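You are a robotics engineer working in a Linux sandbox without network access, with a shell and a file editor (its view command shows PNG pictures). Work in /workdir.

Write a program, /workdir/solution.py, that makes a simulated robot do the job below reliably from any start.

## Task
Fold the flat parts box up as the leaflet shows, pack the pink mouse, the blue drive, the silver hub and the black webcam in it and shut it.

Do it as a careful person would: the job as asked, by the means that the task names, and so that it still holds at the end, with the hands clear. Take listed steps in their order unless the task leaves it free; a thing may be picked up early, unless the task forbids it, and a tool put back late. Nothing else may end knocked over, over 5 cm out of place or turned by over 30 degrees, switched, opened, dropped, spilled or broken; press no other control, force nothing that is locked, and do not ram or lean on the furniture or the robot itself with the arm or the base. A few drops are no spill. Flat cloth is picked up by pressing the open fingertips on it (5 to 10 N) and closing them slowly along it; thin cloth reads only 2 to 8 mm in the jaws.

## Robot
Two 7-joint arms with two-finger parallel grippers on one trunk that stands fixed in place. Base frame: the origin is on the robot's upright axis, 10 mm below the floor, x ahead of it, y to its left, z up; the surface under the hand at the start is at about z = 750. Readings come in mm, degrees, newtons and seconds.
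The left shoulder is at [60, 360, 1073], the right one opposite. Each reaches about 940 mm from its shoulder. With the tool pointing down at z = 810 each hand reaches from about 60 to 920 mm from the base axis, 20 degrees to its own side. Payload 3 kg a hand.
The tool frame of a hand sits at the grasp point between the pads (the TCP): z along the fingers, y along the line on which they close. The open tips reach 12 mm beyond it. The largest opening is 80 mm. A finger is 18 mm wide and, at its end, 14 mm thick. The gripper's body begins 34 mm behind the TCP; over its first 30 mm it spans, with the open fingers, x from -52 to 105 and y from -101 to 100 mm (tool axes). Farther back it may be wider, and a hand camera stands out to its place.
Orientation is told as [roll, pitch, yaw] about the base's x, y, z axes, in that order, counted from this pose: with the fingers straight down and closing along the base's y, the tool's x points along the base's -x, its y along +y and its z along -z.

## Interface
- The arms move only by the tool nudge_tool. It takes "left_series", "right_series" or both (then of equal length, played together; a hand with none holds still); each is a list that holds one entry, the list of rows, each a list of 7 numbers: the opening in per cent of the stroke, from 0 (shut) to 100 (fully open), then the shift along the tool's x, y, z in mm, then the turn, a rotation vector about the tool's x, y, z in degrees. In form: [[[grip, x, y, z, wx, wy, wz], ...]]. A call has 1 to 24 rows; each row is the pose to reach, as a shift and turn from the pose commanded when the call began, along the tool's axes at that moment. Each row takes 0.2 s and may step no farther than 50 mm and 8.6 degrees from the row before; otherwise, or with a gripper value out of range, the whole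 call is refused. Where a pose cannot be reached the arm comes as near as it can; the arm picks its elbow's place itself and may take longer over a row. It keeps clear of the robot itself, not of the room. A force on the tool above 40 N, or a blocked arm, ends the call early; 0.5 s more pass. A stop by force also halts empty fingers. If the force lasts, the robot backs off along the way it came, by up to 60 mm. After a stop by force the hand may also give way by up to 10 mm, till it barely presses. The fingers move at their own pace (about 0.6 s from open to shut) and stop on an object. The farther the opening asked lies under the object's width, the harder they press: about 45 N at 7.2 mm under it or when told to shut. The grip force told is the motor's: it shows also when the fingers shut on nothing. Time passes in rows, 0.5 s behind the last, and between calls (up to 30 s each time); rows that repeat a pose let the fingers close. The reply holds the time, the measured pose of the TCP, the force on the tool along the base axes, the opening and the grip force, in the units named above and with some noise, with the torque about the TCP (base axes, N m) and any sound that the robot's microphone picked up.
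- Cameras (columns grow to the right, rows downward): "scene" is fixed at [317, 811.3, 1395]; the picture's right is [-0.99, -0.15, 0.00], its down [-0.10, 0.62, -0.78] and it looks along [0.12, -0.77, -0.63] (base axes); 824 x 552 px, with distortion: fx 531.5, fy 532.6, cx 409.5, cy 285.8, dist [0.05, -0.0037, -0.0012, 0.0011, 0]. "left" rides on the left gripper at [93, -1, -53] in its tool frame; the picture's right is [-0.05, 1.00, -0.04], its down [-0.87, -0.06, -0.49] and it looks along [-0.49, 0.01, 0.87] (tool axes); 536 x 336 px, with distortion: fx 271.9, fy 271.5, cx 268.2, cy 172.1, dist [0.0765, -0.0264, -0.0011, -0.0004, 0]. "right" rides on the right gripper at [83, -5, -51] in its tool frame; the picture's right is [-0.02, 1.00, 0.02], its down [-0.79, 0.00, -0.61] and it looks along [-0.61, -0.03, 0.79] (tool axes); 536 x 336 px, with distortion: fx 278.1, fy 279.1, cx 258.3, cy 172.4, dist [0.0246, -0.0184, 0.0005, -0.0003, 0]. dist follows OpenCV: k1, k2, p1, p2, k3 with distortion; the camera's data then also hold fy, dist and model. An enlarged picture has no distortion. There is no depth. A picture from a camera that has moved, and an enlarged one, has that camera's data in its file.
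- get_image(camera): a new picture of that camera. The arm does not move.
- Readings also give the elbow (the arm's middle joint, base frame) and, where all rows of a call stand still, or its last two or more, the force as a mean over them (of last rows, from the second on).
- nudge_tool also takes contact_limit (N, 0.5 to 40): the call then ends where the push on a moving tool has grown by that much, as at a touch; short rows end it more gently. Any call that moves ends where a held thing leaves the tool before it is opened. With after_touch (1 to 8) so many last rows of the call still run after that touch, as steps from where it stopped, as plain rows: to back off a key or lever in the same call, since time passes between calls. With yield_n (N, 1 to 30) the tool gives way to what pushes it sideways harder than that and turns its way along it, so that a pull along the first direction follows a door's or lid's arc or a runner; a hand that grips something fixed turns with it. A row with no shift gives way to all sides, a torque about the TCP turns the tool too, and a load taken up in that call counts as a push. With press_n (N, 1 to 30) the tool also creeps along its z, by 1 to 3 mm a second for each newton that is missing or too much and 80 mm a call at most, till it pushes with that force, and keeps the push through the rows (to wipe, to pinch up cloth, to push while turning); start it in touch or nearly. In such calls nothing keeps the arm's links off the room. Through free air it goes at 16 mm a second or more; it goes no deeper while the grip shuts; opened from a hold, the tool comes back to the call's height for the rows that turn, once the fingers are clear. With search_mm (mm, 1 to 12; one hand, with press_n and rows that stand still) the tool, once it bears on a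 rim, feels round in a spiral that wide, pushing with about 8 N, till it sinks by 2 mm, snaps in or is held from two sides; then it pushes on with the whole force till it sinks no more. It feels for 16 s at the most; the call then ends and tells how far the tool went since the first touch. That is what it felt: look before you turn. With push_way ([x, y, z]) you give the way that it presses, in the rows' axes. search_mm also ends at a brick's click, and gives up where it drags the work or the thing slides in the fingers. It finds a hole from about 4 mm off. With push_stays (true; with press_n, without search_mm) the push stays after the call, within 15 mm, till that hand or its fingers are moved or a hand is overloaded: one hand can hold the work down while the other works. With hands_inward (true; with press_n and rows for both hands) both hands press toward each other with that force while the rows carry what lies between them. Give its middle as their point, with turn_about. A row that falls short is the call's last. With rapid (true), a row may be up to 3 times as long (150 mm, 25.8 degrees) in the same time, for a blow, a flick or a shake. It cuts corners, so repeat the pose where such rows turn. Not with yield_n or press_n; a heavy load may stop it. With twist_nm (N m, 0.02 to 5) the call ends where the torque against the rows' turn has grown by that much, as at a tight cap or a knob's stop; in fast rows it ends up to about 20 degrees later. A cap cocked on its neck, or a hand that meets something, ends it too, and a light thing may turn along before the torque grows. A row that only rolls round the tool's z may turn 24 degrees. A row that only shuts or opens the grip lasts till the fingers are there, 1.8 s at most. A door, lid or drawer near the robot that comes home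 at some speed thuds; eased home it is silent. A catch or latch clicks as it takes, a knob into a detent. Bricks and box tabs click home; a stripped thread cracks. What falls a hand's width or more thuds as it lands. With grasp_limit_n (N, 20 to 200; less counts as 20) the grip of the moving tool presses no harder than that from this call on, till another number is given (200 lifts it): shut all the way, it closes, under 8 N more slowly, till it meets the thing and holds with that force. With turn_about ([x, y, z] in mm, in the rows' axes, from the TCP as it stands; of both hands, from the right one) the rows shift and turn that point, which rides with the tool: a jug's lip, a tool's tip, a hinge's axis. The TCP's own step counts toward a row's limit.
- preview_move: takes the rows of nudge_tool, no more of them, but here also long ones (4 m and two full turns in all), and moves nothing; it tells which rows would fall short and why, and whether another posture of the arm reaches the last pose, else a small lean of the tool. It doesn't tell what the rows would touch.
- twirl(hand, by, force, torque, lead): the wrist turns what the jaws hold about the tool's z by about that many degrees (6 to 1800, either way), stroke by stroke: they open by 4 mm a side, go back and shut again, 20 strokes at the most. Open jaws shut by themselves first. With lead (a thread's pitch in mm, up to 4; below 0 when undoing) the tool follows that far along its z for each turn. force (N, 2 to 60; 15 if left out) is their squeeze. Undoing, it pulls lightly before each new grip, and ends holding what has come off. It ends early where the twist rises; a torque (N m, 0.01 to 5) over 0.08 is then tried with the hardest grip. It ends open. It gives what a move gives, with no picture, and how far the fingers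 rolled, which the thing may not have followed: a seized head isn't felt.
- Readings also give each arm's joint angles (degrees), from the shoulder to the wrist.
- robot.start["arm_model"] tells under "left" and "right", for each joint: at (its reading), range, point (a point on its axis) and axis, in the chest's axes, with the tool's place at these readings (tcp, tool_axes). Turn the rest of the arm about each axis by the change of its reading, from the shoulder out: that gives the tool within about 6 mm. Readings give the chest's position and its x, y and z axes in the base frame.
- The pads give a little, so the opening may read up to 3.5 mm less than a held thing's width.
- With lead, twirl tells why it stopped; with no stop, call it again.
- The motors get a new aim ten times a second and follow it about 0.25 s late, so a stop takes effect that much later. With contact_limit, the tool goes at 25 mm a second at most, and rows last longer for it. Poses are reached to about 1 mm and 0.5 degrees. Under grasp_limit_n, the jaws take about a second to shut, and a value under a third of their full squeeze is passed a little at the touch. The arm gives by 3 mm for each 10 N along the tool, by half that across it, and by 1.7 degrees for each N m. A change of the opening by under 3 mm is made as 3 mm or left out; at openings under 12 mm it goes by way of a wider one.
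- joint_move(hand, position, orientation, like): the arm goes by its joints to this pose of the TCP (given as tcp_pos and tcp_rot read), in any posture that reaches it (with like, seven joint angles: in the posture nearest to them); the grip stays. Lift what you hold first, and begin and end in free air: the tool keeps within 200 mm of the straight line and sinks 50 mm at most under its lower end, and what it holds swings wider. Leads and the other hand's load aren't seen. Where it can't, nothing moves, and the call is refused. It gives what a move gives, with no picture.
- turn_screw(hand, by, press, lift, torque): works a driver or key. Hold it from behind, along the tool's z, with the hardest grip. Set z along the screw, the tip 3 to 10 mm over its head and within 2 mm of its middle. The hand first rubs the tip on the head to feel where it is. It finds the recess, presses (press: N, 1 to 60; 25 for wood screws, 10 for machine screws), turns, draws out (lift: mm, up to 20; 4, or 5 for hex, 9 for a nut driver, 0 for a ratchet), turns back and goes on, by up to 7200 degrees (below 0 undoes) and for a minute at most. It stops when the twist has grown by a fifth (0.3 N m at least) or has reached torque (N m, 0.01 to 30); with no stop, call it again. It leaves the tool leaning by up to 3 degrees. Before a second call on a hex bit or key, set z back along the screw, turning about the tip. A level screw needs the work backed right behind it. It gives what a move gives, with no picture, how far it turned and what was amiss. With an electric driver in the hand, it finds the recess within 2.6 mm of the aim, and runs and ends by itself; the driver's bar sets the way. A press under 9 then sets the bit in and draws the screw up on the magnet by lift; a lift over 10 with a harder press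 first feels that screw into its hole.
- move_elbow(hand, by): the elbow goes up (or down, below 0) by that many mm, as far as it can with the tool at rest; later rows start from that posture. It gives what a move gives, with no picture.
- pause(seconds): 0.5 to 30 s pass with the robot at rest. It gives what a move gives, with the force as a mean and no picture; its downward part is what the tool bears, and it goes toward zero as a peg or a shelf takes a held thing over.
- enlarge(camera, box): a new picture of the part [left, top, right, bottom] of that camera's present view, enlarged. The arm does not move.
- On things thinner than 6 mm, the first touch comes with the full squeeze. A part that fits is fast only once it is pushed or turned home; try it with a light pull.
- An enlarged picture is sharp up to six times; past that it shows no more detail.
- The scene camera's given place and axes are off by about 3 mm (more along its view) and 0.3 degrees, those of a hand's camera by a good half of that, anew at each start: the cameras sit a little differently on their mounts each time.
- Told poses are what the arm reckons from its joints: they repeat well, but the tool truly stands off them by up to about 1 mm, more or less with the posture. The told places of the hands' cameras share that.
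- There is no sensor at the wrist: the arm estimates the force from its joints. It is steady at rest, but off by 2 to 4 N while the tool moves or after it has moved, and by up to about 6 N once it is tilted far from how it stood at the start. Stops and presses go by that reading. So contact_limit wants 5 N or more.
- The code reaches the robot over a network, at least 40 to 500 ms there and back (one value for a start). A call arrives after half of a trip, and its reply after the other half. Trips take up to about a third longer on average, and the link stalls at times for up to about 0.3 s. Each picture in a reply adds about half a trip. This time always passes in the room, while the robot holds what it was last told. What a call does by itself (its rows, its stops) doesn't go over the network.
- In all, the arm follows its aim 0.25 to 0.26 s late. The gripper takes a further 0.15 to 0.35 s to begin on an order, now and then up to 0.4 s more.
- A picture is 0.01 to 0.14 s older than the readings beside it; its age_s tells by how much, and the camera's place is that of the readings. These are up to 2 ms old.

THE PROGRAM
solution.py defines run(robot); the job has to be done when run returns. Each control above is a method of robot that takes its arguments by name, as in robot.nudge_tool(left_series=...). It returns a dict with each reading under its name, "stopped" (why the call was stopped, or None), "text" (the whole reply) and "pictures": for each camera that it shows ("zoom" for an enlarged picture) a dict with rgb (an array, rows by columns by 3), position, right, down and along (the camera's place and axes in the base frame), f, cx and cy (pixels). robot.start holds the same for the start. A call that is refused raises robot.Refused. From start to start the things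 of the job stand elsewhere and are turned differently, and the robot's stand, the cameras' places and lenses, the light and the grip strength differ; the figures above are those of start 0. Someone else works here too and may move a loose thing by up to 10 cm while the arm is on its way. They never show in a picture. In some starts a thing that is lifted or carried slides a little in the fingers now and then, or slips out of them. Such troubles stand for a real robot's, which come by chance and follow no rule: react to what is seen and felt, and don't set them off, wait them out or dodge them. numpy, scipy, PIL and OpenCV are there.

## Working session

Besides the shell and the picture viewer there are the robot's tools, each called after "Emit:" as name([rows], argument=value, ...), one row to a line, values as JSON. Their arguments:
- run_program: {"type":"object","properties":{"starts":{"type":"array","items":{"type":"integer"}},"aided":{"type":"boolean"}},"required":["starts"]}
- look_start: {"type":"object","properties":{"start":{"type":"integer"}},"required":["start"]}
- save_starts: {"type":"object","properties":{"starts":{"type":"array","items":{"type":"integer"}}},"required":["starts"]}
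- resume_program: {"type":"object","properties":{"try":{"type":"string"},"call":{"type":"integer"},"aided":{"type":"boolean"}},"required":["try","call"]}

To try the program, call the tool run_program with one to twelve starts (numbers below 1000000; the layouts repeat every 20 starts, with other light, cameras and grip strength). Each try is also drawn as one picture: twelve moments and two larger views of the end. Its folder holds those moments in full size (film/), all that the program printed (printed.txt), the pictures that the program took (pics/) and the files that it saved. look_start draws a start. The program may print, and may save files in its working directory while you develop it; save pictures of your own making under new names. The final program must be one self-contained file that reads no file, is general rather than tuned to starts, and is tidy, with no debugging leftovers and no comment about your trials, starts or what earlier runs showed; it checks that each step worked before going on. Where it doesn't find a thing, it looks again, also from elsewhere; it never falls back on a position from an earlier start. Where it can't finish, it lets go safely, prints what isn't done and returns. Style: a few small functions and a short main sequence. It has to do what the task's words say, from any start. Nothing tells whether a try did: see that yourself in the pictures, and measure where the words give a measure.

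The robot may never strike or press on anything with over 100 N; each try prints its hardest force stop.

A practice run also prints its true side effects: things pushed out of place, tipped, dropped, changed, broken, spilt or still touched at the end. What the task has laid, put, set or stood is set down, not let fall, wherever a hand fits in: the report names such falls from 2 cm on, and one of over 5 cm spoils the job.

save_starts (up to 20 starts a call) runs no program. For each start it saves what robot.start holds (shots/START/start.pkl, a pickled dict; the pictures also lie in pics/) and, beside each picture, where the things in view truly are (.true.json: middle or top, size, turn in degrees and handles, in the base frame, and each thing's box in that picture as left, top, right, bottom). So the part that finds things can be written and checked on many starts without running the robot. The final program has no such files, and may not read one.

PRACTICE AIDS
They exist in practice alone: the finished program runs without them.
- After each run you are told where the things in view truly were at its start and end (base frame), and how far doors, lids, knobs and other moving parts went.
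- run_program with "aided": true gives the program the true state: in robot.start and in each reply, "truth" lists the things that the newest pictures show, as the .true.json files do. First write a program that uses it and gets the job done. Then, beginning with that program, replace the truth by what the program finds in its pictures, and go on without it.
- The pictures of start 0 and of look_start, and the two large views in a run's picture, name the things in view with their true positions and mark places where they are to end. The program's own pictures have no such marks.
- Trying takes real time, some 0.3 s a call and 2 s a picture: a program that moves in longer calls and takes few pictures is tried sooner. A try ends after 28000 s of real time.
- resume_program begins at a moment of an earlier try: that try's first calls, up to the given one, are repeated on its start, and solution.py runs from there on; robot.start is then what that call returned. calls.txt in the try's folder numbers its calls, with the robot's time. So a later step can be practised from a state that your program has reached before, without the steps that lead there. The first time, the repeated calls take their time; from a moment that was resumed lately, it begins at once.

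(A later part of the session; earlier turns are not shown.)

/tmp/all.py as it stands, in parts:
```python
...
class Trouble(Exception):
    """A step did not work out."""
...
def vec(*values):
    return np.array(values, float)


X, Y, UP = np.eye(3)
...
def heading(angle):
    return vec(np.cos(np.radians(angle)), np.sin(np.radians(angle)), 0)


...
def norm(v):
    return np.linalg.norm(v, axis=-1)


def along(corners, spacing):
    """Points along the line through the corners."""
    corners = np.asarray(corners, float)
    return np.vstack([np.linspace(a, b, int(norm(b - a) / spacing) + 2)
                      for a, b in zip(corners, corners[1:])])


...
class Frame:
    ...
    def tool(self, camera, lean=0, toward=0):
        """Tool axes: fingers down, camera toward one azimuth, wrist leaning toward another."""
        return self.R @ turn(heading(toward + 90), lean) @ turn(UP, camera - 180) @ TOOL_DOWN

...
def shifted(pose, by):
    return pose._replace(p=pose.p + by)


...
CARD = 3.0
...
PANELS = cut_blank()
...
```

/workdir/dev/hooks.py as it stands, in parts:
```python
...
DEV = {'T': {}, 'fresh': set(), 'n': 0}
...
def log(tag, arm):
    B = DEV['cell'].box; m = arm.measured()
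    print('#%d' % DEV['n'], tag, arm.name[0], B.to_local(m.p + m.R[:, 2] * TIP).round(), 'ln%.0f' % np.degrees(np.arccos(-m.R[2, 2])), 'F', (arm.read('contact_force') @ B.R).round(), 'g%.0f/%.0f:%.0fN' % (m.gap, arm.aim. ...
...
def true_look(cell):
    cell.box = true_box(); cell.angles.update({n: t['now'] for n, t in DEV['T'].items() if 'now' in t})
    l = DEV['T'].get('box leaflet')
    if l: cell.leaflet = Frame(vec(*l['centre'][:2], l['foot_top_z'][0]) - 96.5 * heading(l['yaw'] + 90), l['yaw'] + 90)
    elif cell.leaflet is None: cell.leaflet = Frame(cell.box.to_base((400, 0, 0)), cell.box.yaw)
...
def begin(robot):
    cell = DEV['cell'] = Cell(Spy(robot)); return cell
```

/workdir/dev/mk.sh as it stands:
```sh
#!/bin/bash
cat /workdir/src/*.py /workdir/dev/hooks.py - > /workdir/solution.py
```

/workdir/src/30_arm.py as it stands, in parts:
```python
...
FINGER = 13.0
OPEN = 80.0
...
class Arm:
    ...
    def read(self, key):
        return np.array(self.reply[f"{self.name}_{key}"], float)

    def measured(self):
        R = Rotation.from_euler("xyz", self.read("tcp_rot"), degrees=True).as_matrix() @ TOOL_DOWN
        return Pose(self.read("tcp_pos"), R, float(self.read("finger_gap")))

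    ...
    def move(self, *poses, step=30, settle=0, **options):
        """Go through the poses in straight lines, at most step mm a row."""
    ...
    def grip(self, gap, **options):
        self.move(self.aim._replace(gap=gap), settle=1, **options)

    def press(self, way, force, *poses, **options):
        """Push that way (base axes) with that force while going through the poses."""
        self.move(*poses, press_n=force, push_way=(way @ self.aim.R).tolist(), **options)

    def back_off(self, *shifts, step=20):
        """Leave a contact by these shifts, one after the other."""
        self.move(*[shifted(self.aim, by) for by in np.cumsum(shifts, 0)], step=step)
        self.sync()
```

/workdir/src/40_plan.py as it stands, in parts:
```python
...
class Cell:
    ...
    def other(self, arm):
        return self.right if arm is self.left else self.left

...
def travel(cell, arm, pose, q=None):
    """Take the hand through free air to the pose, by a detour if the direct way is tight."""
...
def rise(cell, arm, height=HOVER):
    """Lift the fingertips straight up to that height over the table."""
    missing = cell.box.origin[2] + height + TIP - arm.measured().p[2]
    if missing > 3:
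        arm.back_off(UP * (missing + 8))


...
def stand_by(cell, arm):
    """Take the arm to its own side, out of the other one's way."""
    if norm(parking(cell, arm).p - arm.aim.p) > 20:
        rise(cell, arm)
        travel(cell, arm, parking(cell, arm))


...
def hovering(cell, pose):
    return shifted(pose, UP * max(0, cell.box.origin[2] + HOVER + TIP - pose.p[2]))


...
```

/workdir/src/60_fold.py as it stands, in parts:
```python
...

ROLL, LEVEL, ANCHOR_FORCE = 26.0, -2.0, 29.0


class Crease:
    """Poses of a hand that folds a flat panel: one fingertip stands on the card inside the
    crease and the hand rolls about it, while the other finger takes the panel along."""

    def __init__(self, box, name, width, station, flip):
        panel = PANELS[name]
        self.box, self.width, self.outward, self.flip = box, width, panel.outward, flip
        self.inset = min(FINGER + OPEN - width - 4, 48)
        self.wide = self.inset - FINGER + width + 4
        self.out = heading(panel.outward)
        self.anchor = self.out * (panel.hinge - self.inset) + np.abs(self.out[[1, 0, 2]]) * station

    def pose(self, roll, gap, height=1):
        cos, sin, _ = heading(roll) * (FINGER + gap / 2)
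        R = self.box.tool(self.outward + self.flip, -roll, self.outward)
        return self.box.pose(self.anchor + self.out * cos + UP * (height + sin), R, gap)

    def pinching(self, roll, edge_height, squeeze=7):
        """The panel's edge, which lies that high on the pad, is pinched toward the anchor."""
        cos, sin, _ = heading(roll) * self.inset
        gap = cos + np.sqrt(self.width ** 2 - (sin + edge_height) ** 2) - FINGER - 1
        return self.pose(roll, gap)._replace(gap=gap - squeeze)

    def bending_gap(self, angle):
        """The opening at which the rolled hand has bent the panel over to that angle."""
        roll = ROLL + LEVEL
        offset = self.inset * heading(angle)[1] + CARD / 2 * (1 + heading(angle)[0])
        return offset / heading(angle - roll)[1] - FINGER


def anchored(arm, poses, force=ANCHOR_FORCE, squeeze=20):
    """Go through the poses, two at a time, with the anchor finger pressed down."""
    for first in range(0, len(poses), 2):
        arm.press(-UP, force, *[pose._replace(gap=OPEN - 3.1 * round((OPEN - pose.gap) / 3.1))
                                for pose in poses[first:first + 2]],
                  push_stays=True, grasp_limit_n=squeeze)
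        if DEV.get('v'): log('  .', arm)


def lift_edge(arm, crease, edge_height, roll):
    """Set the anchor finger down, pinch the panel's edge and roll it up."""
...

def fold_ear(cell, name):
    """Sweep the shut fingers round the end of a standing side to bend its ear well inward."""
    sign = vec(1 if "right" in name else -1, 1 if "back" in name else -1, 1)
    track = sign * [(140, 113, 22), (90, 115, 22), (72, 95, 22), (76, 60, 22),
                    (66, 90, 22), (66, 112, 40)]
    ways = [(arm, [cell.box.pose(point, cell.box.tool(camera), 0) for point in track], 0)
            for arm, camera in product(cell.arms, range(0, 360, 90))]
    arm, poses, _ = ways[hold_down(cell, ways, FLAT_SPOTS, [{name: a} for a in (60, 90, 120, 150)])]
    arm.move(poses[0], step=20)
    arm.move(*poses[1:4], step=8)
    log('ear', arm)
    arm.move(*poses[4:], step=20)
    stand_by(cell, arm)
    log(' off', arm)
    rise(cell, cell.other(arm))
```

```bash
cd /workdir && for r in 017 020 024 026 031 032; do echo == $r; grep -B2 -m1 -i "stopped" runs/${r}_*/printed.txt | cut -c1-190; done; for r in 021 022 023 025 027 028 030; do echo "== $r $(grep -o "'[a-z]* side'" runs/${r}_*/solution.py | tail -2 | tr '\n' ' ') $(wc -l < runs/${r}_*/printed.txt)"; head -3 runs/${r}_*/printed.txt | cut -c1-150; done
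```

```text
== 017
15 [-142.   -51.4    7.9] e [-2.4 -1.3 -2.5] F [-8.  -1.5 -3.7] g 79.9 9.2 [462.0, 160.0, 745.0] -8.0
20 [-141.3  -51.3   11. ] e [-2.6 -1.1 -2.7] F [-9.3 -3.8 -4. ] g 79.9 10.9 [462.0, 160.0, 746.0] -7.0
   #20 stopped in row 2 (left hand): the force on the tool passed its limit at 40 N (the readings are from after the stop); the commanded pose is now the measured one
== 020
   #4 stopped in row 3 (left hand): the force on the tool passed its limit at 51 N (the readings are from after the stop); the commanded pose is now the measured one
== 024
   #9 stopped in row 5 (left hand): the force on the tool passed its limit at 40 N (the readings are from after the stop); the commanded pose is now the measured one
== 026
free [152.4  60.7   8.2] e [-0.1  0.6  0.2] F [ 2.2  0.4 -0.7] H [-6.9 -7.3 28.4] 0.0 [559.0, 147.0, 745.0] 0
down [153.1  60.8   1.2] e [0.5 0.7 1.3] F [3.2 0.7 3.1] H [-6.8 -7.1 28.3] 0.0 [559.0, 147.0, 745.0] 0
   #9 stopped in row 10 (right hand): the force on the tool passed its limit at 40 N (the readings are from after the stop); the commanded pose is now the measured one
== 031
free [-154.2  -59.5    8. ] e [ 0.2  0.4 -0.1] F [-1.7 -1.3  0.8] 0.1 [364.0, 171.0, 745.0]
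-60 [-139.2  -60.     1. ] e [-1.7 -0.1  0.5] F [-8.7 -1.9  2.1] 0.0 [364.0, 171.0, 745.0]
   #16 stopped in row 9 (right hand): the force on the tool passed its limit at 40 N (the readings are from after the stop); the commanded pose is now the measured one
== 032
20 3 [111.5  -1.2   4.6] F [ 2.4  3.5 28.9] gap 69.8 grip 7.6 24.1 [453.0, 161.0, 745.0] -8.0
21 6 [110.9  -1.2   6.6] F [ 1.   3.2 29.4] gap 69.1 grip 12.4 29.8 [453.0, 161.0, 745.0] -8.0
   #22 stopped in row 2 (left hand): the force on the tool passed its limit at 50 N (the readings are from after the stop); the commanded pose is now the measured one
== 021 'right side' 'right side'  14
Traceback (most recent call last):
== 022 'right side' 'right side'  14
Traceback (most recent call last):
== 023  12
[  43.6   24.2   -5.1  142.2  129.5    2.3 -128. ] [  0.3  -7.1   3.3 136.1   0.5  50.9   3.2]
-30 no [2.2] [ 41.7  42.5   1.4  90.3   1.5  48.9 -40.4] the right arm finds no way: it found no way there; nothing moved
-50 no [2.9] [ 40.6  40.    1.4  94.8   1.6  46.9 -41.6] the right arm finds no way: it found no way there; nothing moved
== 025  5
0 0 0 z 0.3@11 0.3@3 0.4>1.5 y0.7 F20 | 0.5>1.6 y0.7 F20 | 1.4>2.0 y0.4 F21 | 1.9>2.9 y-6.4 F4 box 459,161,-8 
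80 2.7 0 z 0.9@12 1.0@5 0.1>2.1 y1.2 F21 | 0.7>2.4 y0.9 F21 | 1.2>3.0 y0.7 F20 | 1.7>2.5 y-6.7 F3 box 460,160,-8 
80 2.7 -20 z 3.6@15 4.1@4 0.3>1.7 y0.8 F22 | 0.3>2.2 y0.5 F21 | 1.0>3.0 y0.5 F21 | 2.1>3.2 y0.5 F20 | 2.3>2.5 y-7.3 F3 box 460,160,-8 
== 027 'right side' 'right side'  8
free [152.1  59.4   8.4] e [-0.4 -0.6  0.4] F [2.9 0.1 0. ] H [-5.5 -4.9 20.2] 0.0 [559.0, 146.0, 745.0] 0
down [152.6  59.5   1.1] e [ 0.1 -0.5  1.2] F [1.9 0.6 2.5] H [-5.3 -4.8 20.1] 0.0 [559.0, 147.0, 745.0] 0
0 [141.1  63.    2.1] e [4.4 2.6 1.6] F [15.1  6.5 -0.4] H [-7.5 -5.1 19.9] 1.4 [556.0, 150.0, 745.0] 0
== 028 'right side' 'right side'  4
0 9 2.3:1.8(15,-0) 6.4:6.7(15,-0) 7.5:8.4(14,-1) 8.9:10.1(14,0) 9.0:10.1(13,0) 10.0:11.2(13,-0) 11.2:13.0(14,-1) 11.3:13.0(13,-1) 11.3:0.0(2,-0) rest 
0 10 2.2:1.5(14,-0) 5.7:5.8(12,-2) 7.6:8.4(13,-2) 8.6:9.7(13,-2) 9.4:10.8(14,-2) 10.1:11.4(12,-3) 10.7:12.6(11,-2) 11.2:12.9(12,-3) 12.5:14.2(11,-2) 1
1 10 2.0:1.2(12,-0) 5.6:5.8(12,-2) 8.1:8.8(10,-1) 8.5:9.8(10,-2) 9.4:10.7(11,-2) 9.9:11.6(11,-3) 10.5:12.4(11,-3) 11.0:13.1(11,-3) 11.8:13.8(11,-3) 12
== 030 'left side' 'left side'  5
80 0 0 6 1.4:-0.0(-12,3) 2.7:1.3(-9,-1) 5.9:5.4(-8,-4) 7.6:7.4(-6,-3) 10.7:0.3(-2,0) rest 0.3 box 462,160,-8 
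80 0 -20 7 4.5:0.2(-8,6) 5.1:0.7(-7,-3) 8.1:5.0(-10,-1) 9.9:6.9(-8,-3) 10.8:8.3(-10,-3) 11.7:9.4(-8,-4) 15.9:-0.0(-3,-1) rest -0.0 box 463,159,-7 
80 0 0 8 1.7:-0.0(-9,3) 2.1:0.8(-10,-1) 5.9:5.4(-11,-2) 2.6:1.2(-7,-0) 1.6:0.1(-7,1) 1.4:0.1(-2,5) 1.5:0.1(-8,6) 2.2:1.1(-7,-2) 5.9:5.9(-5,-3) 6.6:6.7
```

```bash
cd /workdir && cat > dev/trial.py <<'E'
def trial(cell, arm, tag, pt, out, cam, lv=-2, F=29, n=4, roll=6, plain=0, opts=dict(grasp_limit_n=20), sq=12.4):
    res = ''
    for rep in range(n):
      box = cell.box; o = heading(out)
      c = Crease(box, 'left side', 45, 0, cam - out); c.outward = out; c.out = o; c.anchor = vec(*pt, 0) - o * 89; P = c.pose
      if rep == 0:
          stand_by(cell, cell.other(arm))
          try: travel(cell, arm, hovering(cell, P(lv, c.wide)))
          except Trouble as e: print(tag, e); return
      arm.move(P(lv, c.wide, 9), step=25); arm.move(P(lv, c.wide), step=3)
      def go(*keys, f=F):
          if plain: arm.move(*[P(r, g, -plain * f / 29)._replace(gap=t) for r, g, t in keys], step=3, **opts)
          else: arm.press(-UP, f, *[P(r, g)._replace(gap=t) for r, g, t in keys], push_stays=True, **opts)
      W = 80; stage = '0'
      try:
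          go(*[(lv, W, W)] * 4); stage = 'a'
          go((lv, W, W - 3.1), (lv, W - 3, W - 3.1), (lv, W - 4, W - 6.2), (lv, W - 5, W - 6.2)); stage = 'b'
          go((0, 75, W - sq), (2, 75, W - sq)); stage = 'c'
          go((4, 75, W - sq), (roll, 75, W - sq)); stage = 'd'
          res += ' ok(g%.0f,%.0fN,P%.0f,a%.0f)' % (arm.measured().gap, arm.read('grip_force'), arm.read('contact_force')[2], DEV['T']['left side']['now'])
          go((roll, W - 5, W - 4), (roll, W - 3, W), (roll, W, W), (roll, W, W), f=12)
      except Trouble as e:
          res += ' STOP' + stage + (str(e).split('limit at')[1][1:3] if 'limit at' in str(e) else str(e)[:60])
      for _ in range(3):
        try: arm.move(shifted(arm.aim, UP * 14)._replace(gap=80), step=5); arm.back_off(UP * 12); break
        except Trouble: pass
      true_look(cell)
      d = HOME[0] - cell.box.origin; d[2] = 0
      if norm(d) > 14:
          p = cell.box.pose((0, 0, 20), cell.box.tool(cam), 80)
          arm.move(p); arm.move(shifted(p, UP * -21), shifted(p, UP * -21 + d), step=4); arm.back_off(UP * 22); true_look(cell)
    rise(cell, arm); print(arm.name[0], tag, res)
HOME = []
E
cat dev/trial.py - <<'E' | dev/mk.sh
def run(robot):
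    cell = begin(robot); true_look(cell); DEV['quiet'] = 1
    HOME.append(cell.box.origin.copy()); a = cell.left
    trial(cell, a, 'noedge', (-161.5, 0), 180, 90, n=6, sq=6.2)
    trial(cell, a, 'plain', (-146.5, 0), 180, 90, n=6, plain=7)
    trial(cell, a, 'nolimit', (-146.5, 0), 180, 90, n=6, opts=dict(grasp_limit_n=200), sq=6.2)
    trial(cell, a, 'base', (-146.5, 0), 180, 90, n=4)
E
```

```text
(no output)
```

Emit:
run_program(starts=[17], aided=true)

```text
start 17: the program ran to its end; ended at 208 s after 157 calls; force stops 19, the hardest at 53 N; side effects: none; picture: runs/050_start17/film.png
truly, at the start (base frame, mm): flat parts box middle [518.0, 16.0, 740.0], turned -23.0 degrees; pink mouse middle [631.0, -185.0, 754.0], turned 101.0 degrees; flat parts box inside top [519.0, 18.0, 742.0], turned -23.0 degrees; blue drive middle [373.0, -176.0, 747.0], turned -147.0 degrees; silver hub middle [588.0, -366.0, 747.0], turned -155.0 degrees; black webcam middle [405.0, -311.0, 752.0], turned -49.0 degrees; flat parts box back wall middle [559.0, 113.0, 740.0], turned to -0.0 degrees (shut 90.0, open 0.0); flat parts box lid middle [597.0, 204.0, 740.0], turned to 0.0 degrees (shut 90.0, open 0.0); flat parts box right lid wing middle [703.0, 162.0, 740.0], turned to 0.0 degrees (shut 90.0, open 0.0); flat parts box right back ear middle [673.0, 64.0, 740.0], turned to 0.0 degrees (shut 90.0, open 0.0); flat parts box lid flap middle [633.0, 291.0, 740.0], turned to 0.0 degrees (shut 90.0, open 0.0); flat parts box right side middle [633.0, -32.0, 740.0], turned to 0.0 degrees (shut 90.0, open 0.0); flat parts box left lid wing middle [493.0, 251.0, 740.0], turned to 0.0 degrees (shut 90.0, open 0.0); flat parts box left back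 ear middle [444.0, 160.0, 740.0], turned to 0.0 degrees (shut 90.0, open 0.0); flat parts box left side middle [404.0, 64.0, 740.0], turned to 0.0 degrees (shut 90.0, open 0.0); box leaflet middle [858.0, -88.0, 872.0], turned -99.0 degrees
truly, at the end (base frame, mm): flat parts box middle [522.0, 13.0, 740.0], turned -22.0 degrees; pink mouse middle [632.0, -185.0, 754.0], turned 101.0 degrees; flat parts box inside top [523.0, 15.0, 742.0], turned -22.0 degrees; silver hub middle [588.0, -366.0, 747.0], turned -155.0 degrees; black webcam middle [405.0, -311.0, 752.0], turned -49.0 degrees; flat parts box left side middle [407.0, 61.0, 741.0], turned to 1.0 degrees (shut 90.0, open 0.0); flat parts box left back ear middle [447.0, 156.0, 741.0], turned to 0.1 degrees (shut 90.0, open 0.0); flat parts box left front ear middle [367.0, -38.0, 741.0], turned to 0.0 degrees (shut 90.0, open 0.0); flat parts box front wall middle [482.0, -83.0, 740.0], turned to 0.0 degrees (shut 90.0, open 0.0); flat parts box back wall middle [562.0, 110.0, 740.0], turned to 0.0 degrees (shut 90.0, open 0.0); flat parts box wall top middle [473.0, -107.0, 740.0], turned to -0.0 degrees (shut 90.0, open 0.0); flat parts box inner wall middle [463.0, -131.0, 740.0], turned to 0.0 degrees (shut 90.0, open 0.0); flat parts box left lid wing middle [495.0, 247.0, 740.0], turned to 0.0 degrees (shut 90.0, open 0.0); flat parts box lid middle [600.0, 201.0, 740.0], turned to -0.0 degrees (shut 90.0, open 0.0); flat parts box right side middle [637.0, -34.0, 740.0], turned to 0.1 degrees (shut 90.0, open 0.0); flat parts box right back ear middle [676.0, 62.0, 740.0], turned to 0.0 degrees (shut 90.0, open 0.0)
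truly, parts that move: flat parts box back wall turns from 90 (shut) to 0 (open) degrees: -0 at the start, -0 to -0 on the way, 0 at the end; flat parts box lid turns from 90 (shut) to 0 (open) degrees: 0 at the start, -0.1 to 0 on the way, -0 at the end; flat parts box right lid wing turns from 90 (shut) to 0 (open) degrees: 0 at the start, 0 to 0 on the way, 0 at the end; flat parts box right back ear turns from 90 (shut) to 0 (open) degrees: 0 at the start, 0 to 0 on the way, 0 at the end; flat parts box lid flap turns from 90 (shut) to 0 (open) degrees: 0 at the start, 0 to 0 on the way, 0 at the end; flat parts box right side turns from 90 (shut) to 0 (open) degrees: 0 at the start, 0 to 0.1 on the way, 0.1 at the end; flat parts box left lid wing turns from 90 (shut) to 0 (open) degrees: 0 at the start, 0 to 0 on the way, 0 at the end; flat parts box left back ear turns from 90 (shut) to 0 (open) degrees: 0 at the start, 0 to 0.1 on the way, 0.1 at the end
l noedge  ok(g73,0N,P32,a0) STOPa53 STOPa48 STOPa50 STOPa51 STOPa51
l plain  STOPa48 STOPa41 ok(g72,14N,P17,a10) STOPa51 STOPa40 STOPa49
l nolimit  STOPa47 STOPa44 STOPa51 STOPa41 ok(g74,2N,P32,a9) STOPa52
l base  STOPa40 STOPa40 STOPb50 STOPa48
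```

```bash
cd /workdir && cat > dev/trial.py <<'E'
def trial(cell, arm, kind, pt, out, cam, n=5, F=29):
    res = ''
    for rep in range(n):
      box = cell.box; o = heading(out)
      c = Crease(box, 'left side', 45, 0, cam - out); c.outward = out; c.out = o; c.anchor = vec(*pt, 0) - o * 89; P = c.pose
      if rep == 0:
          stand_by(cell, cell.other(arm))
          try: travel(cell, arm, hovering(cell, P(-2, 80)))
          except Trouble as e: print(kind, e); return
      def go(*keys, f=F): arm.press(-UP, f, *[P(r, g)._replace(gap=t) for r, g, t in keys], push_stays=True, grasp_limit_n=20)
      stage = '0'
      try:
          if kind == 'A':
              arm.move(P(-4, 80, 12), step=25); arm.move(P(-4, 80, 3.6), step=3)
              c.anchor = c.anchor - o * 6
              arm.move(P(-4, 80, 3.6), P(-1.5, 80), step=2)
              go(*[(-1.5, 80, 80)] * 4); stage = 'a'
              go((-0.5, 80, 76.9), (0, 80, 76.9), (0, 80, 73.8)); g, t = 80, 70.7
          if kind == 'B':
              arm.move(P(-2, 80, 9), step=25); arm.move(P(-2, 80), step=3)
              go((-2, 80, 80), (-1, 80, 80), *[(0.7, 80, 80)] * 3); stage = 'a'
              go((0.7, 80, 76.9), (0.7, 80, 76.9), (0.7, 80, 73.8), (0.7, 80, 73.8)); g, t = 80, 67.6
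          if kind == 'C':
              arm.move(P(-1.5, 80, 9), step=25); arm.move(P(-1.5, 80), step=3)
              arm.move(P(-1.5, 80)._replace(gap=73.8), settle=1, grasp_limit_n=20); stage = '1'
              go(*[(-1.5, 80, 73.8)] * 4); stage = 'a'
              go((-0.5, 80, 70.7), (0, 80, 70.7), (0, 80, 67.6)); g, t = 80, 64.5
          stage = 'b'; go((1, g, t), (2, g, t)); stage = 'c'
          go((3, g, t), (4, g, t)); stage = 'd'
          res += ' ok(g%.0f,%.0fN,P%.0f,a%.0f)' % (arm.measured().gap, arm.read('grip_force'), arm.read('contact_force')[2], DEV['T']['left side']['now'])
      except Trouble as e:
          res += ' STOP' + stage + (str(e).split('limit at')[1][1:3] if 'limit at' in str(e) else str(e)[:60])
      for _ in range(3):
        try: arm.move(shifted(arm.aim, UP * 14), shifted(arm.aim, UP * 22)._replace(gap=80), step=5); arm.back_off(UP * 5); break
        except Trouble: res += '!'
      true_look(cell)
      d = HOME[0] - cell.box.origin; d[2] = 0
      if norm(d) > 14:
          p = cell.box.pose((0, 0, 20), cell.box.tool(cam), 80)
          arm.move(p); arm.move(shifted(p, UP * -21), shifted(p, UP * -21 + d), step=4); arm.back_off(UP * 22); true_look(cell)
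    rise(cell, arm); print(arm.name[0], kind, res)
HOME = []
E
cat dev/trial.py - <<'E' | dev/mk.sh
def run(robot):
    cell = begin(robot); true_look(cell); DEV['quiet'] = 1
    HOME.append(cell.box.origin.copy())
    for a, cam in ((cell.left, 90), (cell.right, -90)):
        for k in 'ABC': trial(cell, a, k, (-146.5, 0), 180, cam)
E
```

```text
(no output)
```

Emit:
run_program(starts=[17], aided=true)

```text
start 17: the program ran to its end; ended at 471 s after 285 calls; force stops 12, the hardest at 72 N; side effects: none; picture: runs/051_start17/film.png
truly, at the start (base frame, mm): flat parts box middle [518.0, 16.0, 740.0], turned -23.0 degrees; pink mouse middle [631.0, -185.0, 754.0], turned 101.0 degrees; flat parts box inside top [519.0, 18.0, 742.0], turned -23.0 degrees; blue drive middle [373.0, -176.0, 747.0], turned -147.0 degrees; silver hub middle [588.0, -366.0, 747.0], turned -155.0 degrees; black webcam middle [405.0, -311.0, 752.0], turned -49.0 degrees; flat parts box back wall middle [559.0, 113.0, 740.0], turned to -0.0 degrees (shut 90.0, open 0.0); flat parts box lid middle [597.0, 204.0, 740.0], turned to 0.0 degrees (shut 90.0, open 0.0); flat parts box right lid wing middle [703.0, 162.0, 740.0], turned to 0.0 degrees (shut 90.0, open 0.0); flat parts box right back ear middle [673.0, 64.0, 740.0], turned to 0.0 degrees (shut 90.0, open 0.0); flat parts box lid flap middle [633.0, 291.0, 740.0], turned to 0.0 degrees (shut 90.0, open 0.0); flat parts box right side middle [633.0, -32.0, 740.0], turned to 0.0 degrees (shut 90.0, open 0.0); flat parts box left lid wing middle [493.0, 251.0, 740.0], turned to 0.0 degrees (shut 90.0, open 0.0); flat parts box left back ear middle [444.0, 160.0, 740.0], turned to 0.0 degrees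 (shut 90.0, open 0.0); flat parts box left side middle [404.0, 64.0, 740.0], turned to 0.0 degrees (shut 90.0, open 0.0); box leaflet middle [858.0, -88.0, 872.0], turned -99.0 degrees
truly, at the end (base frame, mm): flat parts box middle [529.0, 16.0, 740.0], turned -23.0 degrees; pink mouse middle [634.0, -189.0, 754.0], turned 104.0 degrees; flat parts box inside top [529.0, 17.0, 742.0], turned -23.0 degrees; flat parts box left side middle [414.0, 64.0, 741.0], turned to 0.6 degrees (shut 90.0, open 0.0); flat parts box left back ear middle [455.0, 159.0, 741.0], turned to 0.0 degrees (shut 90.0, open 0.0); flat parts box left front ear middle [373.0, -35.0, 741.0], turned to 0.0 degrees (shut 90.0, open 0.0); flat parts box back wall middle [569.0, 112.0, 740.0], turned to 0.0 degrees (shut 90.0, open 0.0); flat parts box front wall middle [488.0, -80.0, 740.0], turned to 0.0 degrees (shut 90.0, open 0.0); flat parts box wall top middle [478.0, -104.0, 740.0], turned to -0.0 degrees (shut 90.0, open 0.0); flat parts box inner wall middle [468.0, -128.0, 740.0], turned to 0.0 degrees (shut 90.0, open 0.0); flat parts box left lid wing middle [503.0, 250.0, 740.0], turned to 0.0 degrees (shut 90.0, open 0.0); flat parts box lid middle [607.0, 203.0, 740.0], turned to -0.0 degrees (shut 90.0, open 0.0); flat parts box right side middle [643.0, -33.0, 740.0], turned to 0.1 degrees (shut 90.0, open 0.0); flat parts box right back ear middle [683.0, 63.0, 740.0], turned to 0.2 degrees (shut 90.0, open 0.0); flat parts box right front ear middle [601.0, -131.0, 740.0], turned to 0.0 degrees (shut 90.0, open 0.0); flat parts box right lid wing middle [714.0, 161.0, 740.0], turned to 0.0 degrees (shut 90.0, open 0.0)
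truly, parts that move: flat parts box back wall turns from 90 (shut) to 0 (open) degrees: -0 at the start, -0 to -0 on the way, 0 at the end; flat parts box lid turns from 90 (shut) to 0 (open) degrees: 0 at the start, -0.1 to 0 on the way, -0 at the end; flat parts box right lid wing turns from 90 (shut) to 0 (open) degrees: 0 at the start, 0 to 0 on the way, 0 at the end; flat parts box right back ear turns from 90 (shut) to 0 (open) degrees: 0 at the start, 0 to 0.2 on the way, 0.2 at the end; flat parts box lid flap turns from 90 (shut) to 0 (open) degrees: 0 at the start, 0 to 0 on the way, 0 at the end; flat parts box right side turns from 90 (shut) to 0 (open) degrees: 0 at the start, 0 to 0.1 on the way, 0.1 at the end; flat parts box left lid wing turns from 90 (shut) to 0 (open) degrees: 0 at the start, 0 to 0 on the way, 0 at the end; flat parts box left back ear turns from 90 (shut) to 0 (open) degrees: 0 at the start, 0 to 0 on the way, 0 at the end
l A  STOPc56 STOPc65 ok(g79,19N,P28,a6) STOPb72 ok(g79,20N,P31,a6)
l B  ok(g75,18N,P32,a5) ok(g75,18N,P31,a5) ok(g75,18N,P30,a5) ok(g75,18N,P30,a5) ok(g76,18N,P32,a5)
l C  STOPa40 ok(g74,18N,P28,a6) ok(g74,18N,P27,a5) STOPa40 STOPb54
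r A  ok(g78,18N,P29,a6) STOPa40 ok(g78,19N,P28,a6) STOPa40 STOPc55
r B  ok(g75,17N,P28,a6) ok(g76,18N,P29,a6) ok(g75,18N,P30,a5) ok(g75,18N,P27,a5) STOPa52
r C  ok(g74,18N,P30,a6) ok(g70,18N,P30,a6) ok(g69,18N,P28,a6) STOPa45 STOPa40
```

```bash
cd /workdir && python - <<'E'
s = open('src/60_fold.py').read()
a = s.index('class Crease'); b = s.index('def fold_ear')
s = s[:a] + '''class Crease:
    """Poses of a hand that folds a flat panel: one fingertip stands on the card inside the
    crease and the hand rolls about it, while the other finger takes the panel along."""

    def __init__(self, box, name, width, station, flip):
        panel = PANELS[name]
        self.box, self.width, self.outward, self.flip = box, width, panel.outward, flip
        self.inset = min(FINGER + OPEN - width - 4, 48)
        self.wide = self.inset - FINGER + width + 4
        self.out = heading(panel.outward)
        self.anchor = self.out * (panel.hinge - self.inset) + np.abs(self.out[[1, 0, 2]]) * station

    def pose(self, roll, gap, height=1):
        cos, sin, _ = heading(roll) * (FINGER + gap / 2)
        R = self.box.tool(self.outward + self.flip, -roll, self.outward)
        return self.box.pose(self.anchor + self.out * cos + UP * (height + sin), R, gap)

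    def roll_of(self, arm):
        return np.degrees(np.arcsin(arm.measured().R[:, 2] @ self.box.R @ self.out))

    def edge_gap(self, roll, edge_height):
        """The opening that reaches the panel's edge, which lies that high on the pad."""
        cos, sin, _ = heading(roll) * self.inset
        return cos + np.sqrt(self.width ** 2 - (sin + edge_height) ** 2) - FINGER

    def bending_gap(self, angle):
        """The opening at which the rolled hand has bent the panel over to that angle."""
        roll = ROLL + LEVEL
        offset = self.inset * heading(angle)[1] + CARD / 2 * (1 + heading(angle)[0])
        return offset / heading(angle - roll)[1] - FINGER


def anchored(arm, poses, force=ANCHOR_FORCE, squeeze=20):
    """Go through the poses, two at a time, with the anchor finger pressed down."""
    for first in range(0, len(poses), 2):
        arm.press(-UP, force, *poses[first:first + 2], push_stays=True, grasp_limit_n=squeeze)
        if DEV.get('v'): log('  .', arm)


def lift_edge(arm, crease, edge_height, last_roll):
    """Set the anchor finger down, pinch the panel's edge and roll it up."""
    wide, roll = crease.wide, LEVEL + edge_height / 3
    arm.move(crease.pose(roll, wide, 9), step=20)
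    arm.move(crease.pose(roll, wide), step=3)
    arm.press(-UP, ANCHOR_FORCE, settle=4, push_stays=True)
    if not edge_height:
        clear, roll = crease.roll_of(arm) + 0.45, 0  # the outer finger must not rub on the table
        while (missing := clear - crease.roll_of(arm)) > 0.1 and roll < 3:
            roll += missing
            anchored(arm, [crease.pose(roll, wide)])
            if DEV.get('v'): print('roll', clear, roll, crease.roll_of(arm))
    while arm.read("grip_force") < 12:
        if arm.aim.gap < wide - 24:
            raise Trouble("the fingers miss the card's edge")
        anchored(arm, [arm.aim._replace(gap=arm.aim.gap - GRIP_STEP)])
    crease.inset += arm.measured().gap + 1 - crease.edge_gap(0, edge_height)
    crease.anchor = crease.anchor + crease.out * (wide - crease.edge_gap(0, edge_height)) / 2
    poses, aim = [], arm.aim.gap
    for roll in np.arange(last_roll, roll + 1, -2)[::-1]:
        gap = crease.edge_gap(roll + LEVEL, edge_height)
        aim -= GRIP_STEP * max(0, np.ceil((aim - gap + 7) / GRIP_STEP))
        poses.append(crease.pose(roll, gap)._replace(gap=aim))
    anchored(arm, poses)
    log('lifted %.0f' % crease.inset, arm)


def let_spring(arm, gap):
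    """Take the load off the anchor finger, then open."""
    arm.move(shifted(arm.aim, UP * 13), step=5)
    arm.grip(gap)
    arm.back_off(UP * 8)


def fold_panel(cell, arm, crease, angle):
    """Take a flat panel off the table and bend it over to that angle."""
    travel(cell, arm, hovering(cell, crease.pose(LEVEL, crease.wide)))
    lift_edge(arm, crease, 0, 18)
    let_spring(arm, crease.wide)
    log(' off', arm)
    lift_edge(arm, crease, crease.width / 4.5, ROLL)
    gaps = np.arange(arm.aim.gap, crease.bending_gap(angle) - 5, -GRIP_STEP)
    anchored(arm, [crease.pose(ROLL, gap + 5)._replace(gap=gap) for gap in gaps], 18, 30)
    log('bent', arm)
    let_spring(arm, 60)
    rise(cell, arm)
    log(' off', arm)


''' + s[b:]
s = s.replace("ROLL, LEVEL, ANCHOR_FORCE = 26.0, -2.0, 29.0", "ROLL, LEVEL, ANCHOR_FORCE, GRIP_STEP = 26.0, -2.0, 28.0, 3.1")
open('src/60_fold.py','w').write(s)
E
cat >> dev/hooks.py <<'E'
def attempt(cell, arm, name, width, station, flip, angle):
    true_look(cell); print('---', name, arm.name)
    try:
        stand_by(cell, cell.other(arm))
        fold_panel(cell, arm, Crease(cell.box, name, width, station, flip), angle)
    except Trouble as e:
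        print('FAIL', str(e)[:60]); log('fail', arm)
        try: let_spring(arm, 80); rise(cell, arm)
        except Trouble: rise(cell, arm)
E
dev/mk.sh <<'E'
def run(robot):
    cell = begin(robot); DEV['v'] = 1
    attempt(cell, cell.left, 'left side', 45, 0, -90, 135); DEV['v'] = 0
    attempt(cell, cell.right, 'right side', 45, 0, -90, 135)
    attempt(cell, cell.left, 'flap', 36, 0, 90, 150)
    attempt(cell, cell.right, 'left wing', 36, 205, 90, 150)
E
```

```text
(no output)
```

Emit:
run_program(starts=[17], aided=true)

```text
start 17: the program ran to its end; ended at 189 s after 120 calls; force stops 2, the hardest at 40 N; side effects: none; picture: runs/052_start17/film.png
truly, at the start (base frame, mm): flat parts box middle [518.0, 16.0, 740.0], turned -23.0 degrees; pink mouse middle [631.0, -185.0, 754.0], turned 101.0 degrees; flat parts box inside top [519.0, 18.0, 742.0], turned -23.0 degrees; blue drive middle [373.0, -176.0, 747.0], turned -147.0 degrees; silver hub middle [588.0, -366.0, 747.0], turned -155.0 degrees; black webcam middle [405.0, -311.0, 752.0], turned -49.0 degrees; flat parts box back wall middle [559.0, 113.0, 740.0], turned to -0.0 degrees (shut 90.0, open 0.0); flat parts box lid middle [597.0, 204.0, 740.0], turned to 0.0 degrees (shut 90.0, open 0.0); flat parts box right lid wing middle [703.0, 162.0, 740.0], turned to 0.0 degrees (shut 90.0, open 0.0); flat parts box right back ear middle [673.0, 64.0, 740.0], turned to 0.0 degrees (shut 90.0, open 0.0); flat parts box lid flap middle [633.0, 291.0, 740.0], turned to 0.0 degrees (shut 90.0, open 0.0); flat parts box right side middle [633.0, -32.0, 740.0], turned to 0.0 degrees (shut 90.0, open 0.0); flat parts box left lid wing middle [493.0, 251.0, 740.0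], turned to 0.0 degrees (shut 90.0, open 0.0); flat parts box left back ear middle [444.0, 160.0, 740.0], turned to 0.0 degrees (shut 90.0, open 0.0); flat parts box left side middle [404.0, 64.0, 740.0], turned to 0.0 degrees (shut 90.0, open 0.0); box leaflet middle [858.0, -88.0, 872.0], turned -99.0 degrees
truly, at the end (base frame, mm): flat parts box middle [539.0, -12.0, 740.0], turned -28.0 degrees; pink mouse middle [639.0, -195.0, 754.0], turned 114.0 degrees; flat parts box inside top [540.0, -10.0, 742.0], turned -28.0 degrees; flat parts box left lid wing middle [537.0, 223.0, 749.0], turned to 30.3 degrees (shut 90.0, open 0.0); flat parts box left back ear middle [479.0, 138.0, 740.0], turned to 0.0 degrees (shut 90.0, open 0.0); flat parts box lid middle [635.0, 168.0, 740.0], turned to 0.0 degrees (shut 90.0, open 0.0); flat parts box lid flap middle [679.0, 251.0, 740.0], turned to 0.1 degrees (shut 90.0, open 0.0); flat parts box back wall middle [588.0, 80.0, 740.0], turned to -0.0 degrees (shut 90.0, open 0.0); flat parts box left side middle [429.0, 47.0, 740.0], turned to 0.0 degrees (shut 90.0, open 0.0); flat parts box right lid wing middle [737.0, 116.0, 740.0], turned to 0.1 degrees (shut 90.0, open 0.0); flat parts box right back ear middle [697.0, 21.0, 740.0], turned to 0.0 degrees (shut 90.0, open 0.0); flat parts box right side middle [648.0, -70.0, 740.0], turned to 0.0 degrees (shut 90.0, open 0.0); flat parts box front wall middle [490.0, -104.0, 740.0], turned to 0.0 degrees (shut 90.0, open 0.0); flat parts box wall top middle [478.0, -126.0, 740.0], turned to 0.0 degrees (shut 90.0, open 0.0); flat parts box inner wall middle [466.0, -149.0, 740.0], turned to 0.0 degrees (shut 90.0, open 0.0); flat parts box right front ear middle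 [598.0, -164.0, 741.0], turned to 0.3 degrees (shut 90.0, open 0.0)
truly, parts that move: flat parts box back wall turns from 90 (shut) to 0 (open) degrees: -0 at the start, -0.1 to -0 on the way, -0 at the end; flat parts box lid turns from 90 (shut) to 0 (open) degrees: 0 at the start, 0 to 0.1 on the way, 0 at the end; flat parts box right lid wing turns from 90 (shut) to 0 (open) degrees: 0 at the start, 0 to 0.1 on the way, 0.1 at the end; flat parts box right back ear turns from 90 (shut) to 0 (open) degrees: 0 at the start, 0 to 0 on the way, 0 at the end; flat parts box lid flap turns from 90 (shut) to 0 (open) degrees: 0 at the start, 0 to 6.6 on the way, 0.1 at the end; flat parts box right side turns from 90 (shut) to 0 (open) degrees: 0 at the start, 0 to 11.8 on the way, 0 at the end; flat parts box left lid wing turns from 90 (shut) to 0 (open) degrees: 0 at the start, 0 to 62.5 on the way, 30.3 at the end; flat parts box left back ear turns from 90 (shut) to 0 (open) degrees: 0 at the start, 0 to 0 on the way, 0 at the end
--- left side left
   #6 stopped in row 1 (left hand): 40 N 
FAIL the left arm: stopped in row 1 (left hand): the force on the
#6 fail l [-110.    0.    3.] ln2 F [-1.  0.  0.] g80/80:0N box 519,16,-23 
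--- right side right
#24 lifted 44 r [106.   3.  13.] ln16 F [ 1. -3. 28.] g64/65:0N box 524,16,-22 
#27  off r [106.   1.  20.] ln18 F [-1.  1.  3.] g80/80:0N box 518,19,-23 
   #32 stopped in row 1 (right hand): 40 N 
FAIL the right arm: stopped in row 1 (right hand): the force on t
#32 fail r [112.   1.   3.] ln1 F [ 0. -1.  5.] g74/74:0N box 520,20,-23 
--- flap left
#51 lifted 48 l [  3. 276.  12.] ln16 F [-7.  0. 29.] g59/60:0N box 521,21,-23 
#54  off l [ -1. 277.  20.] ln18 F [-3. -0.  0.] g75/75:0N box 519,15,-23 
#69 lifted 42 l [  3. 273.  15.] ln25 F [-4.  0. 30.] g43/44:0N box 522,19,-23 
#75 bent l [  3. 259.   9.] ln26 F [-2.  5. 18.] g9/10:0N box 523,22,-23 
#79  off l [  1. 257.  94.] ln26 F [-1. -1.  2.] g60/60:0N box 516,6,-23 
--- left wing right
#93 lifted 51 r [-91. 209.  12.] ln16 F [-0. -6. 26.] g58/60:0N box 515,8,-23 lw=6
#96  off r [-93. 206.  18.] ln18 F [2. 2. 5.] g75/75:0N box 518,5,-23 
#110 lifted 46 r [-92. 208.  19.] ln26 F [-9. -7. 29.] g49/44:14N box 518,6,-23 lw=62
#116 bent r [-76. 207.  10.] ln26 F [-7. -2. 19.] g14/13:0N box 526,-1,-26 lw=30
#120  off r [-75. 204.  92.] ln26 F [-0.  0.  0.] g60/60:0N box 539,-12,-28
```

```bash
cd /workdir; head -22 runs/032_start14/printed.txt | cut -c1-90; grep -h "^P\|^r[0-9]\|^g[0-9]\|^press\|^flap\|^right" runs/044*/printed.txt | head -30 | cut -c1-70
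```

```text
6 pinch [113.5  -0.1   1.9] F [ 3.7  4.  28. ] gap 73.1 grip 8.8 -0.0 [462.0, 160.0, 745.0
7 3 [113.3   0.1   4.2] F [ 5.4  3.4 29.8] gap 72.7 grip 15.5 5.8 [462.0, 160.0, 745.0] -8
8 6 [112.9  -0.1   6.3] F [ 7.5  3.5 30. ] gap 72.4 grip 17.8 10.9 [462.0, 159.0, 745.0] -
9 9 [112.4  -0.4   8.5] F [ 8.1  1.4 27.4] gap 71.6 grip 18.7 15.7 [462.0, 159.0, 745.0] -
10 12 [111.9  -0.4  10.7] F [ 7.3  3.1 26.8] gap 71.3 grip 17.1 21.3 [462.0, 159.0, 745.0]
11 15 [110.9  -0.1  12.9] F [ 6.8  2.  28.9] gap 70.2 grip 16.7 26.8 [462.0, 159.0, 745.0]
12 18 [109.9  -0.3  14.8] F [ 4.2  3.6 31.9] gap 69.1 grip 19.2 32.4 [462.0, 159.0, 745.0]
13 21 [108.2  -0.3  17.5] F [ 2.3  2.5 30.1] gap 67.7 grip 17.3 38.8 [462.0, 159.0, 745.0]
14 24 [107.9  -0.3  20.6] F [ 3.2  3.  31.8] gap 62.3 grip 16.9 45.1 [462.0, 159.0, 745.0]
16 off [104.6   0.7  36.2] F [ 2.8 -0.4 -1.7] gap 79.6 grip 0.1 18.6 [450.0, 162.0, 745.0]
19 pinch [112.5  -1.1   2.4] F [ 3.7  2.9 26.1] gap 71.6 grip 4.6 18.6 [453.0, 161.0, 745.
20 3 [111.5  -1.2   4.6] F [ 2.4  3.5 28.9] gap 69.8 grip 7.6 24.1 [453.0, 161.0, 745.0] -
21 6 [110.9  -1.2   6.6] F [ 1.   3.2 29.4] gap 69.1 grip 12.4 29.8 [453.0, 161.0, 745.0] 
   #22 stopped in row 2 (left hand): the force on the tool passed its limit at 50 N (the r
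Traceback (most recent call last):
  File "solution.py", line 606, in run
    arm.press(-UP, 28, P(-42 + 1.5 * k, 3 * k, 70.7 - 3.05 * k, 1), settle=1); show(3 * k)
    ~~~~~~~~~^^^^^^^^^^^^^^^^^^^^^^^^^^^^^^^^^^^^^^^^^^^^^^^^^^^^^^^^^^^^^^^^
right side 29
press a0.0 g79.8 0N T-2 P8 u110.9 z2.6 roll-1.7 518.0
g77 a0.0 g76.6 0N T-2 P10 u110.6 z2.6 roll-1.7 519.0
g74 a-0.0 g75.1 5N T-1 P10 u110.1 z2.4 roll-1.7 519.0
P a-0.0 g74.8 4N T-12 P31 u110.1 z2.2 roll-1.7 519.0
r0.5 a1.1 g75.1 5N T-7 P25 u110.2 z2.8 roll-0.7 519.0
g71 a0.8 g74.8 15N T-8 P29 u110.3 z2.7 roll-0.9 520.0
r3 a4.9 g74.5 14N T-7 P29 u110.4 z4.3 roll1.5 520.0
g68 a5.1 g74.2 18N T-5 P29 u110.5 z4.4 roll1.6 520.0
r6 a10.0 g73.9 19N T-5 P28 u110.3 z6.7 roll4.4 520.0
press a0.0 g80.0 0N T4 P8 u110.3 z1.7 roll-1.8 516.0
g77 a0.0 g76.8 0N T4 P8 u109.2 z1.9 roll-1.8 516.0
g74 a-0.0 g74.5 3N T7 P11 u108.8 z1.9 roll-1.8 516.0
P a-0.0 g74.5 3N T11 P29 u108.8 z1.8 roll-1.7 516.0
r0.5 a0.4 g74.2 2N T12 P30 u107.4 z1.8 roll-1.4 517.0
g71 a0.1 g74.2 12N T11 P29 u107.2 z1.7 roll-1.5 518.0
r3 a3.8 g73.9 11N T13 P32 u107.0 z3.3 roll0.6 518.0
g68 a4.1 g73.9 19N T11 P29 u106.6 z3.4 roll0.7 518.0
press a0.2 g80.0 1N T6 P9 u110.4 z2.0 roll-1.8 530.0
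g77 a0.2 g77.1 0N T4 P8 u109.3 z1.9 roll-1.8 530.0
g74 a0.0 g73.9 0N T3 P8 u107.4 z1.9 roll-1.9 532.0
P a0.0 g73.9 0N T8 P28 u107.3 z1.7 roll-1.8 532.0
r0.5 a0.0 g73.7 0N T12 P26 u107.1 z1.7 roll-1.6 532.0
g71 a0.1 g73.4 10N T12 P28 u107.0 z1.8 roll-1.6 532.0
press a1.1 g79.8 0N T4 P9 u110.1 z1.9 roll-1.7 536.0
g77 a1.1 g76.6 0N T5 P11 u109.2 z2.0 roll-1.8 535.0
press a0.8 g79.5 0N T5 P11 u110.1 z2.0 roll-1.7 538.0
g77 a0.8 g76.3 0N T5 P10 u109.5 z1.8 roll-1.8 537.0
g74 a0.7 g73.4 0N T6 P11 u108.4 z2.0 roll-1.8 538.0
P a0.7 g73.4 0N T9 P21 u108.4 z2.0 roll-1.8 538.0
```

```bash
cd /workdir
python - <<'E'
s = open('src/60_fold.py').read()
a = s.index('def anchored'); b = s.index('def fold_ear')
s = s[:a] + '''def anchored(arm, poses, force=ANCHOR_FORCE, rows=2):
    """Go through the poses, a few at a time, with the anchor finger pressed down."""
    for first in range(0, len(poses), rows):
        arm.press(-UP, force, *poses[first:first + rows], push_stays=True, grasp_limit_n=20)
        if DEV.get('v'): log('  .', arm)


def pinch_edge(arm, crease, roll, force):
    """Set the anchor finger down and close till the other one meets the panel's edge."""
    arm.move(crease.pose(roll, crease.wide, 9), step=20)
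    arm.move(crease.pose(roll, crease.wide), step=3)
    anchored(arm, [arm.aim] * 5, force, 5)
    while arm.read("grip_force") < 3:
        if arm.aim.gap < crease.wide - 30:
            raise Trouble("the fingers miss the card's edge")
        gap = arm.aim.gap - GRIP_STEP
        anchored(arm, [arm.aim._replace(gap=gap), crease.pose(roll, gap + 0.5)._replace(gap=gap)], force)


def roll_edge(arm, crease, rolls, edge_height, squeeze, force):
    """Roll the pinched edge up, keeping the fingers that many mm tighter than it allows."""
    poses, aim = [], arm.aim.gap
    offset = arm.measured().gap - crease.edge_gap(rolls[0] + LEVEL, edge_height)
    for roll in rolls:
        gap = crease.edge_gap(roll + LEVEL, edge_height) + offset
        aim -= GRIP_STEP * max(0, np.ceil((aim - gap + squeeze) / GRIP_STEP))
        poses.append(crease.pose(roll, gap)._replace(gap=aim))
    anchored(arm, poses, force)
    log('lifted %.0f' % offset, arm)


def let_spring(arm, gap):
    """Take the load off the anchor finger, then open."""
    arm.move(shifted(arm.aim, UP * 13), step=5)
    arm.grip(gap)
    arm.back_off(UP * 8)
    log(' off', arm)


def fold_panel(cell, arm, crease, angle):
    """Take a flat panel off the table and bend it over to that angle."""
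    travel(cell, arm, hovering(cell, crease.pose(LEVEL, crease.wide)))
    pinch_edge(arm, crease, LEVEL, ANCHOR_FORCE)
    roll_edge(arm, crease, np.arange(0, 19, 2), 0, 6, ANCHOR_FORCE)
    let_spring(arm, crease.wide)
    true_look(cell); crease.box = cell.box; DEV['v'] = DEV.get('v2')
    pinch_edge(arm, crease, 1, 22)
    roll_edge(arm, crease, np.arange(3, 31, 3), crease.width / 4.5, 3, 22)
    gaps = np.arange(arm.aim.gap, crease.bending_gap(angle) - 5, -GRIP_STEP)
    rolls = np.interp(gaps, (20, 45), (ROLL, 30))
    anchored(arm, [crease.pose(roll, gap + 4)._replace(gap=gap) for roll, gap in zip(rolls, gaps)], 20)
    log('bent', arm)
    let_spring(arm, 60)
    rise(cell, arm); DEV['v'] = 0


''' + s[b:]
open('src/60_fold.py','w').write(s)
E
dev/mk.sh <<'E'
def run(robot):
    cell = begin(robot); DEV['v2'] = 1
    attempt(cell, cell.left, 'right side', 45, 0, 90, 135); DEV['v2'] = 0
    attempt(cell, cell.left, 'right wing', 36, 205, 90, 150)
    attempt(cell, cell.left, 'flap', 36, 0, 90, 150)
E
```

```text
(no output)
```

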